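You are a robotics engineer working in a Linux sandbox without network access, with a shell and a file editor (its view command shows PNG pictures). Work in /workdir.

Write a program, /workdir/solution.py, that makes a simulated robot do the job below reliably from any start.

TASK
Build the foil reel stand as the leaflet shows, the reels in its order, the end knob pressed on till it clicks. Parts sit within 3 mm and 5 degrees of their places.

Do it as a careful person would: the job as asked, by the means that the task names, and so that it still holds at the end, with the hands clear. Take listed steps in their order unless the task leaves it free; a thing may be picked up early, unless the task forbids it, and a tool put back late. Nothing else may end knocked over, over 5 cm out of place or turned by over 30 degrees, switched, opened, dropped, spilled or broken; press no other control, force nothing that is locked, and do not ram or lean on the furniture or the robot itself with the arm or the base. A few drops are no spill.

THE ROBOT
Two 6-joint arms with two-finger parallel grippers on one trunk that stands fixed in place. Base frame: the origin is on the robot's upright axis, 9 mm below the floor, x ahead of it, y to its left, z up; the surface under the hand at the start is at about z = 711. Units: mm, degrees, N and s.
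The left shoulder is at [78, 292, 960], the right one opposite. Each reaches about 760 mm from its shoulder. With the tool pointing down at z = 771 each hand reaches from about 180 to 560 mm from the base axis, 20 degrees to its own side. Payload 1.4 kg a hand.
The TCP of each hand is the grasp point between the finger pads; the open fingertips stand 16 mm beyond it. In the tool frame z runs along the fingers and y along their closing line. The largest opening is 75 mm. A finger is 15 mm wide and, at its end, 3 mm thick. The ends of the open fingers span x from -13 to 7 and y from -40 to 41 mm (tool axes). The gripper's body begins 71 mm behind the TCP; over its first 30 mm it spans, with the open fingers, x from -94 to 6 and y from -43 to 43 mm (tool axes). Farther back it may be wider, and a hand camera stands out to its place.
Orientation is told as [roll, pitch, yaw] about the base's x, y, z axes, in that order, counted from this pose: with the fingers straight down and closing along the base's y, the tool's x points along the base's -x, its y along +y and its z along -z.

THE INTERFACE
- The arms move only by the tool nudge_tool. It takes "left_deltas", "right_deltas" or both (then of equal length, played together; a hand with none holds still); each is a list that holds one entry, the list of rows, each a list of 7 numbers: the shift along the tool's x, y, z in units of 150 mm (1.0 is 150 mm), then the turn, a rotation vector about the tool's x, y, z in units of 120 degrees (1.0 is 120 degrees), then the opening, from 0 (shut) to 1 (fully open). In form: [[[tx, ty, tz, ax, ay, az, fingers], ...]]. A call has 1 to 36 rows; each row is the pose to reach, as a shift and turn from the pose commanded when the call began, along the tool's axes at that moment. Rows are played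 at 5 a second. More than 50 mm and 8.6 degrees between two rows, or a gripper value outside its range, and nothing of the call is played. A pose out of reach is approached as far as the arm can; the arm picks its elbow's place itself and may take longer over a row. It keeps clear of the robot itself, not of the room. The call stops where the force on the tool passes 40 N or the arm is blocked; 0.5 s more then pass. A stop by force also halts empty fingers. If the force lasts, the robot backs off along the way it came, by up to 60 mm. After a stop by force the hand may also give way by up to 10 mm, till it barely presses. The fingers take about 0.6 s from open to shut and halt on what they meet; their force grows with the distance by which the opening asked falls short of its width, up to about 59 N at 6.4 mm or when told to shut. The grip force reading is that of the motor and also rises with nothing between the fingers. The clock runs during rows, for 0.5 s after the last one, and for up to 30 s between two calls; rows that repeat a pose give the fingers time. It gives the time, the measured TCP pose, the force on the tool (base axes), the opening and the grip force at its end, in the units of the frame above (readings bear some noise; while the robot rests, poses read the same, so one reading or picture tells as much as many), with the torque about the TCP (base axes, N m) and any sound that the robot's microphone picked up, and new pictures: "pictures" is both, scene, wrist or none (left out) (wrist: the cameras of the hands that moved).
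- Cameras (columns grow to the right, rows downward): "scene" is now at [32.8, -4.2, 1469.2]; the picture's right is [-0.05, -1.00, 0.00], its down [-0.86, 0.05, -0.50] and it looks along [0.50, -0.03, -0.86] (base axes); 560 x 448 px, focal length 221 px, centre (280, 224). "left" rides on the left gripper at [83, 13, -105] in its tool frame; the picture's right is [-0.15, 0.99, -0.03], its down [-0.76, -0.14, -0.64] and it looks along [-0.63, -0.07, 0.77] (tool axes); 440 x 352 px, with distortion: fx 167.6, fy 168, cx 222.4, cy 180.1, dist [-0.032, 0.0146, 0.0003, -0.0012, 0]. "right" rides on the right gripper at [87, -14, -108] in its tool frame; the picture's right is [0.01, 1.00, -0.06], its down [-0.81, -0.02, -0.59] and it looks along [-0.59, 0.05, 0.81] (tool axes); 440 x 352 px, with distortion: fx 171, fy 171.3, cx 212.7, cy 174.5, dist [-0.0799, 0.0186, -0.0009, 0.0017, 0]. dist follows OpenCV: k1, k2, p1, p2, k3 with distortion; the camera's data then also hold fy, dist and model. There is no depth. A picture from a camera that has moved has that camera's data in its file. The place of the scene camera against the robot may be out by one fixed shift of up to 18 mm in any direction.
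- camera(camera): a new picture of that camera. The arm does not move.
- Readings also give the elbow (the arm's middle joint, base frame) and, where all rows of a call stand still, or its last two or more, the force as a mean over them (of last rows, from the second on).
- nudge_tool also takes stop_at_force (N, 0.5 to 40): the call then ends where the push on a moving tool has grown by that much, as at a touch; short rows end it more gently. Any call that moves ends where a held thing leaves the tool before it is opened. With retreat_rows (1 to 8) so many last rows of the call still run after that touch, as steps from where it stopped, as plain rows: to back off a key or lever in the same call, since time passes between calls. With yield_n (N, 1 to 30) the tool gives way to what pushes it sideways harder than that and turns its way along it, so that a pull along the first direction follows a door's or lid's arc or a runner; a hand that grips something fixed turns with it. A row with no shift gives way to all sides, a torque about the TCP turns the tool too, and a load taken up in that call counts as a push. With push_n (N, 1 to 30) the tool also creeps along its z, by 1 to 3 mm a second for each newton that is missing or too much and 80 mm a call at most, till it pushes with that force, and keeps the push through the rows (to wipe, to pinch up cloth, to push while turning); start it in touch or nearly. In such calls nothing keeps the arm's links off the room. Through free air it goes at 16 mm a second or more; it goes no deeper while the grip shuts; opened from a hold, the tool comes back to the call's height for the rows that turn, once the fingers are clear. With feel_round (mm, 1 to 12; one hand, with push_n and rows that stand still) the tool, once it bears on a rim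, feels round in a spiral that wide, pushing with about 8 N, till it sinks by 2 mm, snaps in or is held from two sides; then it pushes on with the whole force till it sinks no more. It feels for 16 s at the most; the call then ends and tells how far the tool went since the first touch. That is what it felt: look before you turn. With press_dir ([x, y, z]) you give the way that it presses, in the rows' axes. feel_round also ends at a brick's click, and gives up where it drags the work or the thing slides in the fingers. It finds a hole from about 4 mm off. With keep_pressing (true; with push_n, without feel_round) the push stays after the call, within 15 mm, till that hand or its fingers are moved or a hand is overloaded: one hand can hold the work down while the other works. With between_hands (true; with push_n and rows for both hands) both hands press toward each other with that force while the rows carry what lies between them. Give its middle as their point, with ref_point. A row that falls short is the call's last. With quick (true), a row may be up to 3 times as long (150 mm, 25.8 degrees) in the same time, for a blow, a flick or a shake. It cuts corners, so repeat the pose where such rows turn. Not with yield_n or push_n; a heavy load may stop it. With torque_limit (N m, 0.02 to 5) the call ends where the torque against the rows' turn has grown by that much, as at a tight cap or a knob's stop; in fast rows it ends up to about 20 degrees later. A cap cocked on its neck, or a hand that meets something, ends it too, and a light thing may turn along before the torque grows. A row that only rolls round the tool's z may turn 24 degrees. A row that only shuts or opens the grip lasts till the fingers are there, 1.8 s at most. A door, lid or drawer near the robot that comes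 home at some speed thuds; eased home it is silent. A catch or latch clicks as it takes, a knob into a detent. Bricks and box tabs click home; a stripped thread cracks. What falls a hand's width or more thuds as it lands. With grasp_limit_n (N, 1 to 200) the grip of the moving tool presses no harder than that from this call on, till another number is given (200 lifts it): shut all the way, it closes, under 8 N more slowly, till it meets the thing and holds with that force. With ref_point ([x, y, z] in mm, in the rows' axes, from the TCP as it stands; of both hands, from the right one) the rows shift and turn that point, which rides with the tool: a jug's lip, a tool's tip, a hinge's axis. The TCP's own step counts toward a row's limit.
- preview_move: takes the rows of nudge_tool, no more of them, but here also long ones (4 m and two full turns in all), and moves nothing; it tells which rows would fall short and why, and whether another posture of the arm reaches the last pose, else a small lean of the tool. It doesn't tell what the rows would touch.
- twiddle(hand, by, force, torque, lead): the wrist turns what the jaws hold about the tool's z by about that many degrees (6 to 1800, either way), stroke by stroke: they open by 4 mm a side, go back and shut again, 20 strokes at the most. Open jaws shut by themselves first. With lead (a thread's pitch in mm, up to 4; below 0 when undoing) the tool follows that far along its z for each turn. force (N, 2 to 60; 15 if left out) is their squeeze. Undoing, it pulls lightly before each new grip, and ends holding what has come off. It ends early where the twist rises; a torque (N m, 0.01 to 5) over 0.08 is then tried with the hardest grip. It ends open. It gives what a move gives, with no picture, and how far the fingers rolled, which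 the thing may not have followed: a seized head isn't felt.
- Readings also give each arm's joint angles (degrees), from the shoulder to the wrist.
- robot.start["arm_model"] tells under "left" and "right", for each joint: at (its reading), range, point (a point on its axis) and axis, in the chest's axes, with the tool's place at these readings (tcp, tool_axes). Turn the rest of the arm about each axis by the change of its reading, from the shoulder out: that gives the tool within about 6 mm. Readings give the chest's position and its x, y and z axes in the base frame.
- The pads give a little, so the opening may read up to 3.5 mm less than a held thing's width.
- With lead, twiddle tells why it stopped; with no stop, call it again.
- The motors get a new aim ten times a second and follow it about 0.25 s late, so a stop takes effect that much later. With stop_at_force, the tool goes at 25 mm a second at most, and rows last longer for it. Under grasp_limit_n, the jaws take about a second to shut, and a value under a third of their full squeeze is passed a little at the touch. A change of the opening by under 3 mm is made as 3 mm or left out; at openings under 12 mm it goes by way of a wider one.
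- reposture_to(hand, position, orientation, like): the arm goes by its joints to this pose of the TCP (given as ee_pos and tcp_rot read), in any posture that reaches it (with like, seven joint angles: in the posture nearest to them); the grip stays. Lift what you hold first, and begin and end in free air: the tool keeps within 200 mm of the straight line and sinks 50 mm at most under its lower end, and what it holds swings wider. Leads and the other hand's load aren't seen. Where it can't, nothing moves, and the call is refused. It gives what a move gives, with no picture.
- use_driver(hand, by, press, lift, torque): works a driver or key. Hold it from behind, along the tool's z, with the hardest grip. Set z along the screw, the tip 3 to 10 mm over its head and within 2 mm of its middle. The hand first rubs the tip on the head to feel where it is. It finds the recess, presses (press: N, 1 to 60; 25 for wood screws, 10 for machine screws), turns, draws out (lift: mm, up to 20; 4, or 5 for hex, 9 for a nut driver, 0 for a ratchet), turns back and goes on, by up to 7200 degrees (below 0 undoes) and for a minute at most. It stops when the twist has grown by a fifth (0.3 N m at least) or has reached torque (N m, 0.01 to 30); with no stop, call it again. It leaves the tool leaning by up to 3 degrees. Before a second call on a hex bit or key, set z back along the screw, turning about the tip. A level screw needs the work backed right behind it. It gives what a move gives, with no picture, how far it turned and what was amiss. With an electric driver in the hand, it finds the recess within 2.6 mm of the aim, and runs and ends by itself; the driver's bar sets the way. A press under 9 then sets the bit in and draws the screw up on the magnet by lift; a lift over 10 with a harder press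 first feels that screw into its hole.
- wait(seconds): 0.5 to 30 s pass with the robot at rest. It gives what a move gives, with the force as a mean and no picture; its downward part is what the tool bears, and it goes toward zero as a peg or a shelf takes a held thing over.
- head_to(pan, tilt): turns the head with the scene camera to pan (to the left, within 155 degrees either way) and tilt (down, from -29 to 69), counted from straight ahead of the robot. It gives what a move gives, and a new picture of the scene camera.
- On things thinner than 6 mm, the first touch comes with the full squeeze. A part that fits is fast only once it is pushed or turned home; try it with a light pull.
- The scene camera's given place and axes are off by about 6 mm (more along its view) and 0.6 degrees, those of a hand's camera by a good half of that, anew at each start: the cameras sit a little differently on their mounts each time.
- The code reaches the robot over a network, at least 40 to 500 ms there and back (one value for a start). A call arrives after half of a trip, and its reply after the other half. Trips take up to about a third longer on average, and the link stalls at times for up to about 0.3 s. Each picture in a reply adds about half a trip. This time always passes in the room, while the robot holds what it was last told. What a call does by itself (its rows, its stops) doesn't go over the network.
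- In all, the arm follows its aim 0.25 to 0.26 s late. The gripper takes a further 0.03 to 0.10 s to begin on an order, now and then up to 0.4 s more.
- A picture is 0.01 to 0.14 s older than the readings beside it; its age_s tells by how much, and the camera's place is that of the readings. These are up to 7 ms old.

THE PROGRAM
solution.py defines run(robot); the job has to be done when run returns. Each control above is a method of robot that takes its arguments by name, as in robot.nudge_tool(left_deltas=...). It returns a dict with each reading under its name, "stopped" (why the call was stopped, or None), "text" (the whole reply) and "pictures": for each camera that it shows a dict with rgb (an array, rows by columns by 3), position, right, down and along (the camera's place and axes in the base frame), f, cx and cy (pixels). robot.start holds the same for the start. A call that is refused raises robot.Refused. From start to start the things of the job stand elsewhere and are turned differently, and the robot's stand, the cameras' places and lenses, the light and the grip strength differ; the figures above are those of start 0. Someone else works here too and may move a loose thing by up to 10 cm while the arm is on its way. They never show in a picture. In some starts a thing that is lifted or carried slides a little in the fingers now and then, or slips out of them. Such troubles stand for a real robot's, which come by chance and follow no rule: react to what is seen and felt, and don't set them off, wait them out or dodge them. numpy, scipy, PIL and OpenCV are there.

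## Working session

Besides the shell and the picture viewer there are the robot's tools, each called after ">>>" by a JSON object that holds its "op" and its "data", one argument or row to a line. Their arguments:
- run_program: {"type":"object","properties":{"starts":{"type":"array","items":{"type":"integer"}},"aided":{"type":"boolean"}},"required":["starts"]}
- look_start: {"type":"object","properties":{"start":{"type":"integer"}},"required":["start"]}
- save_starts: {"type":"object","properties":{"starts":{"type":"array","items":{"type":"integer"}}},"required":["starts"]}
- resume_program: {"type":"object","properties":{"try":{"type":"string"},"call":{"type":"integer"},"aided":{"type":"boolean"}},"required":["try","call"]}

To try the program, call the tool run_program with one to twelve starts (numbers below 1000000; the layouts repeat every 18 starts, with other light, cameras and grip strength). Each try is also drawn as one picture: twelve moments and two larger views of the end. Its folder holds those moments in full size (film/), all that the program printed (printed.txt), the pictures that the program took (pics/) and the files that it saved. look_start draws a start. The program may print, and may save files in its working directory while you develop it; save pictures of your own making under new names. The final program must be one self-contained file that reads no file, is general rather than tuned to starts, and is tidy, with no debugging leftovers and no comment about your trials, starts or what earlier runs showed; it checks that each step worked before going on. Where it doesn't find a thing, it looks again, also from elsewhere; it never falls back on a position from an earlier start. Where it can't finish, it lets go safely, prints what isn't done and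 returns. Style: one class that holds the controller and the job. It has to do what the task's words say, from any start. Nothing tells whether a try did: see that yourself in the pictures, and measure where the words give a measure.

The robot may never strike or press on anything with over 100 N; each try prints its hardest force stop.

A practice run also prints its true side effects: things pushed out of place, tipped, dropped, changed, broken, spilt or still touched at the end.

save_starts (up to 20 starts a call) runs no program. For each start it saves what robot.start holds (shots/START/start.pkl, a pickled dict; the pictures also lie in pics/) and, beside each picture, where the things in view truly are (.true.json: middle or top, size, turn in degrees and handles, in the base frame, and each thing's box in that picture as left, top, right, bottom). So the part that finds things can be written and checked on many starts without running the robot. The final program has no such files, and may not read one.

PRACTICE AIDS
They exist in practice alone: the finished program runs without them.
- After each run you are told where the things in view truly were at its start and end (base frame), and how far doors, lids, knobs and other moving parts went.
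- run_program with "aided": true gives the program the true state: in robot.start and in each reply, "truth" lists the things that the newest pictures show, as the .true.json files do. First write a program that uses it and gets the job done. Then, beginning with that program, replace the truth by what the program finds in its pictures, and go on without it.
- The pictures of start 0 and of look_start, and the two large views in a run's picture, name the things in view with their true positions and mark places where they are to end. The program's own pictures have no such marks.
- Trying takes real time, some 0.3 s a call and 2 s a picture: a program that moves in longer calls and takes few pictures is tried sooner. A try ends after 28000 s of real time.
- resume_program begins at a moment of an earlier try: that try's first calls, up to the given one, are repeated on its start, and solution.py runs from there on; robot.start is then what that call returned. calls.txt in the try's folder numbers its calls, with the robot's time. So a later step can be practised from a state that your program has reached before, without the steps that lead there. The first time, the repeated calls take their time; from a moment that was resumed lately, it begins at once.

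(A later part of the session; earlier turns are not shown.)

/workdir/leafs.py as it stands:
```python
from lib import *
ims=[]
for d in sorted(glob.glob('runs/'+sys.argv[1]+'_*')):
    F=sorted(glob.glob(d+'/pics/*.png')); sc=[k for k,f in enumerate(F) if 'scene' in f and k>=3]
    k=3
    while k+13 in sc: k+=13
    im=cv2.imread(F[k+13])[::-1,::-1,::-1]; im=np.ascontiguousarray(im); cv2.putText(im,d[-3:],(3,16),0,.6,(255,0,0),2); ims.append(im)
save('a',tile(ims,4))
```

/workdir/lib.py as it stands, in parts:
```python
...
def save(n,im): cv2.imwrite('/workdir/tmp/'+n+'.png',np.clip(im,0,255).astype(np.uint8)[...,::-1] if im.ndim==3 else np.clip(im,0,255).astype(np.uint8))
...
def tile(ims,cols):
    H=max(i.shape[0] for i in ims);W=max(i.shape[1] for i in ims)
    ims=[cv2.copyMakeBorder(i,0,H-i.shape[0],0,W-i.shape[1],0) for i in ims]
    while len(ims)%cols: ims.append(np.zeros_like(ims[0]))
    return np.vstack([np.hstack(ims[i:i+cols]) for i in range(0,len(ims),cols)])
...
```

View /workdir/tmp/a.png

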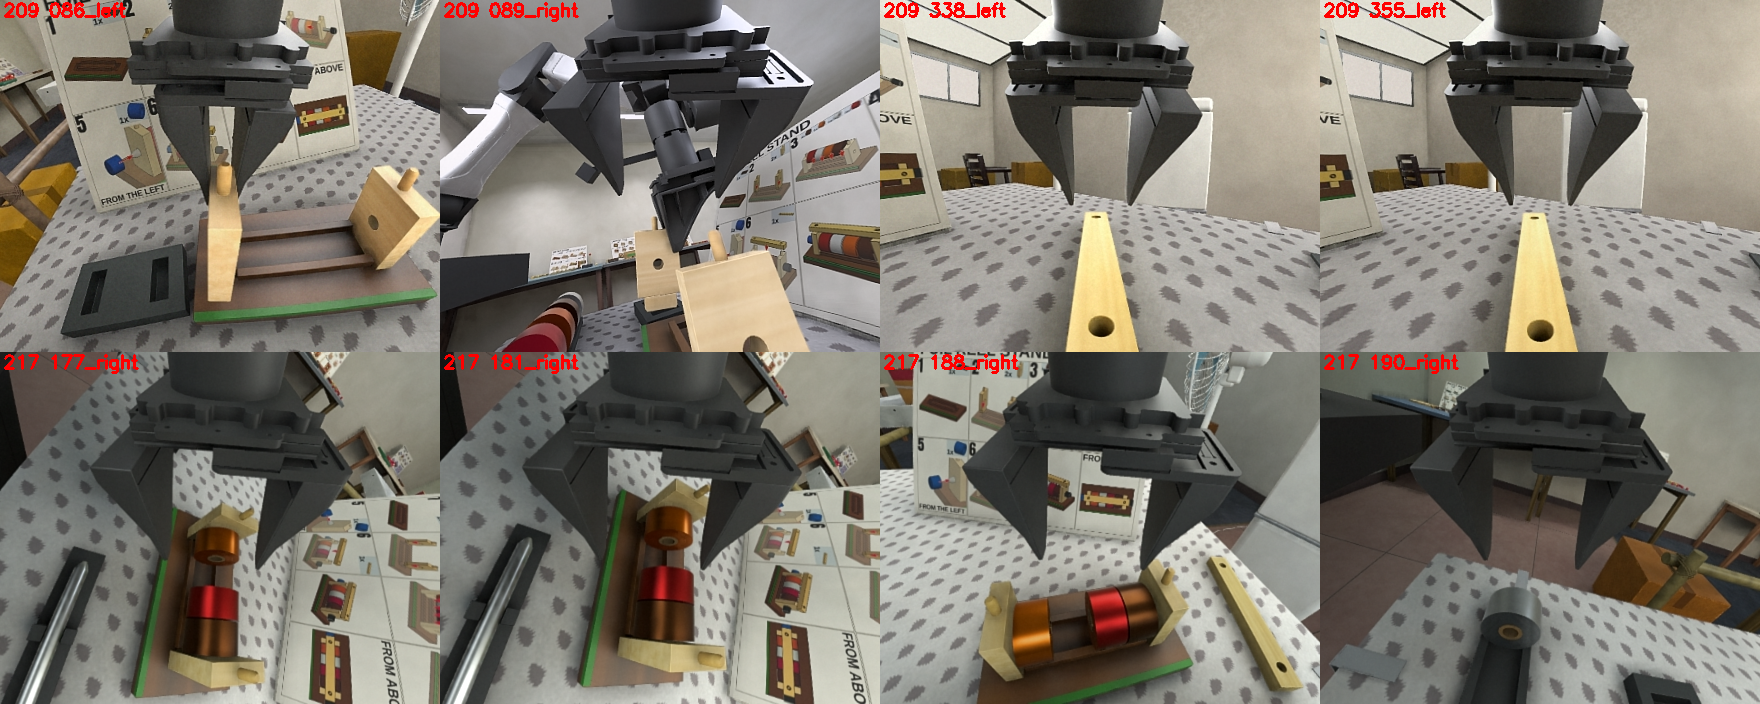

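```bash
cd /workdir && ./py leafs.py 060; cmp solution.py runs/060_start218/solution.py && cmp solution.py runs/059_start195/solution.py && echo same; grep -nE "open\(|pickle|truth|import |print\(|^class " solution.py; cat runs/059_*/printed.txt runs/060_*/printed.txt
```

```text
same
6:from contextlib import suppress
7:from itertools import permutations, product
8:from types import SimpleNamespace
10:import cv2
11:import numpy as np
12:from scipy.spatial import ConvexHull, cKDTree
13:from scipy.spatial.transform import Rotation
1341:class Builder:
2048:                print(f'Trouble: {trouble}')
2082:            print('Not done. Not fitted:', ', '.join(name for name, _ in self.steps[len(self.stand) - 1:]) or 'all parts')
2084:            print("Not done: the reels aren't evenly spaced.")
2086:            print("Not done: the hands couldn't be taken clear.")
Trouble: the bar is not where it was
Trouble: the cheek can't be made out in the fingers
Trouble: the bar is not where it was
Trouble: the red is not where it was
```

View /workdir/tmp/a.png

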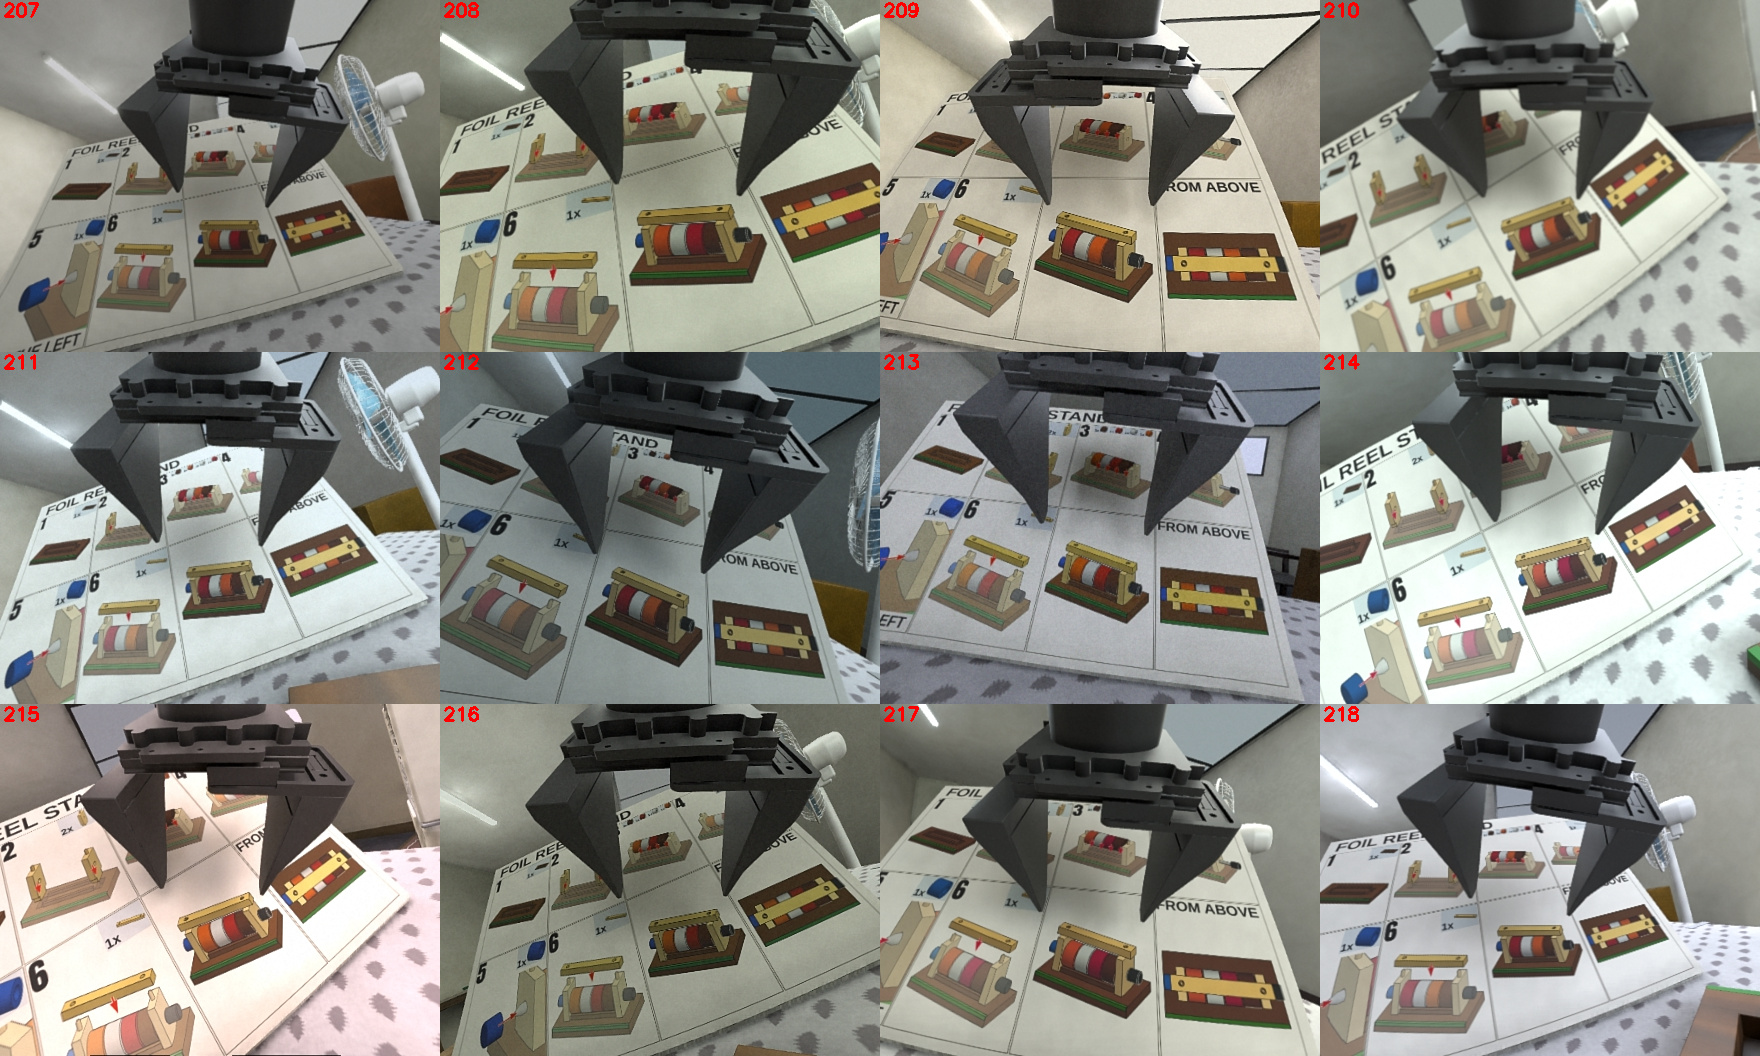

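```bash
cd /workdir && cat leafs.py && ls runs/060_start209/pics | grep png | sed -n 14,20p && cmp solution.py tmp/final_v1.py && echo same
```

```text
from lib import *
ims=[]
for d in sorted(glob.glob('runs/'+sys.argv[1]+'_*')):
    F=sorted(glob.glob(d+'/pics/*.png')); sc=[k for k,f in enumerate(F) if 'scene' in f and k>=3]
    k=3
    while k+13 in sc: k+=13
    im=cv2.imread(F[k+13])[::-1,::-1,::-1]; im=np.ascontiguousarray(im); cv2.putText(im,d[-3:],(3,16),0,.6,(255,0,0),2); ims.append(im)
save('a',tile(ims,4))
024_right.png
027_left.png
028_right.png
034_left.png
037_left.png
046_left.png
057_left.png
same
```

```bash
cd /workdir && cat > leaf1.py <<'EOF'
from lib import *
ims=[]
for s in ('209','208'):
    d='runs/060_start'+s
    F=sorted(glob.glob(d+'/pics/*.png')); sc=[k for k,f in enumerate(F) if 'scene' in f and k>=3]
    k=3
    while k+13 in sc: k+=13
    im=np.ascontiguousarray(cv2.imread(F[k+13])[::-1,::-1,::-1])
    im=cv2.resize(im,None,fx=2,fy=2,interpolation=cv2.INTER_CUBIC)
    cv2.putText(im,s,(3,26),0,1,(255,0,0),2); ims.append(im)
save('a',tile(ims,2))
EOF
./py leaf1.py; cat runs/060_start209/printed.txt | head -40
```

```text
Trouble: the cheek can't be made out in the fingers
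Trouble: the bar is not where it was
```

View /workdir/tmp/a.png

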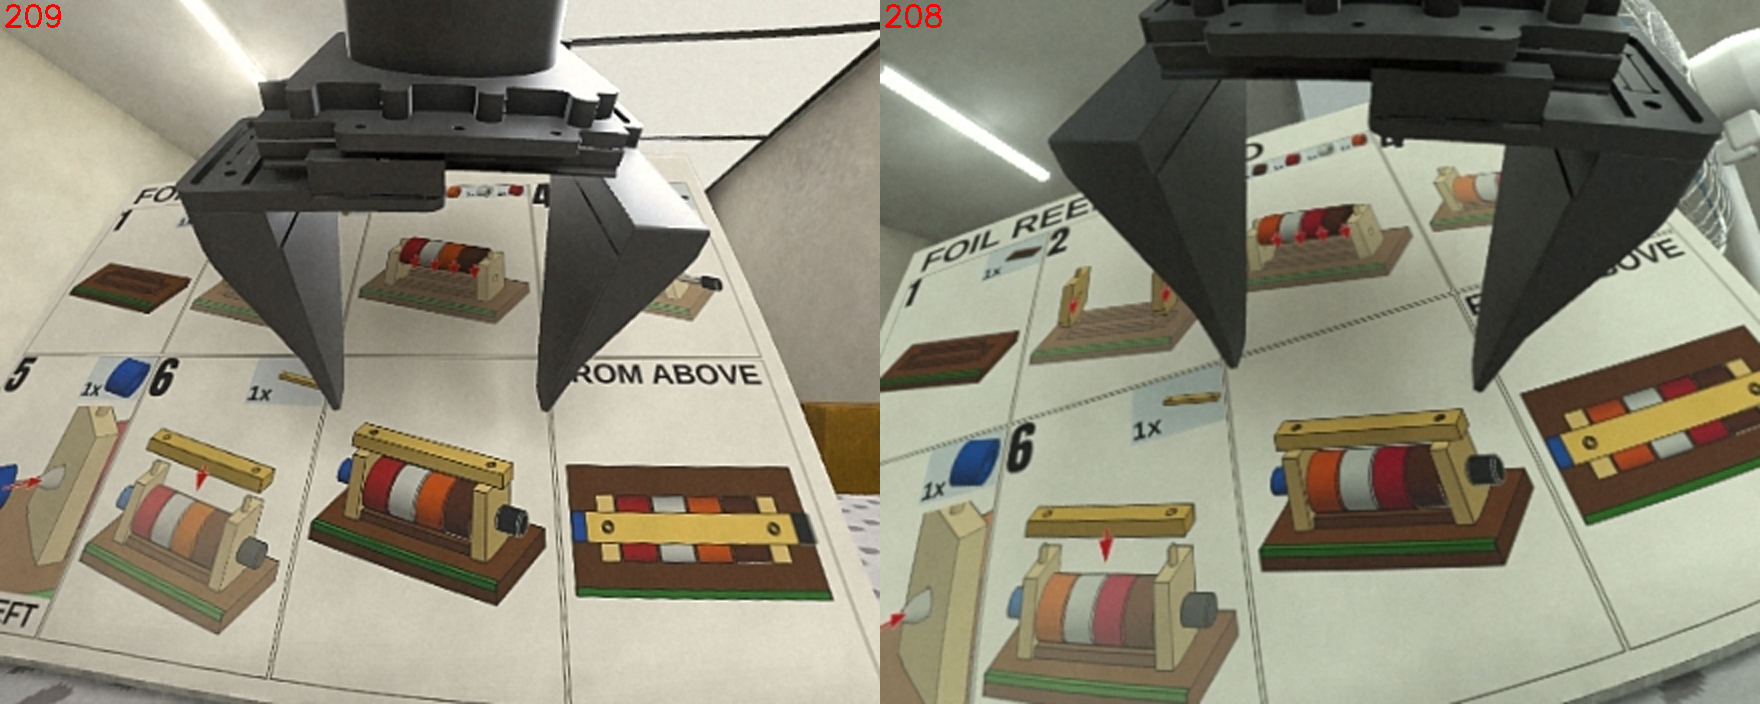

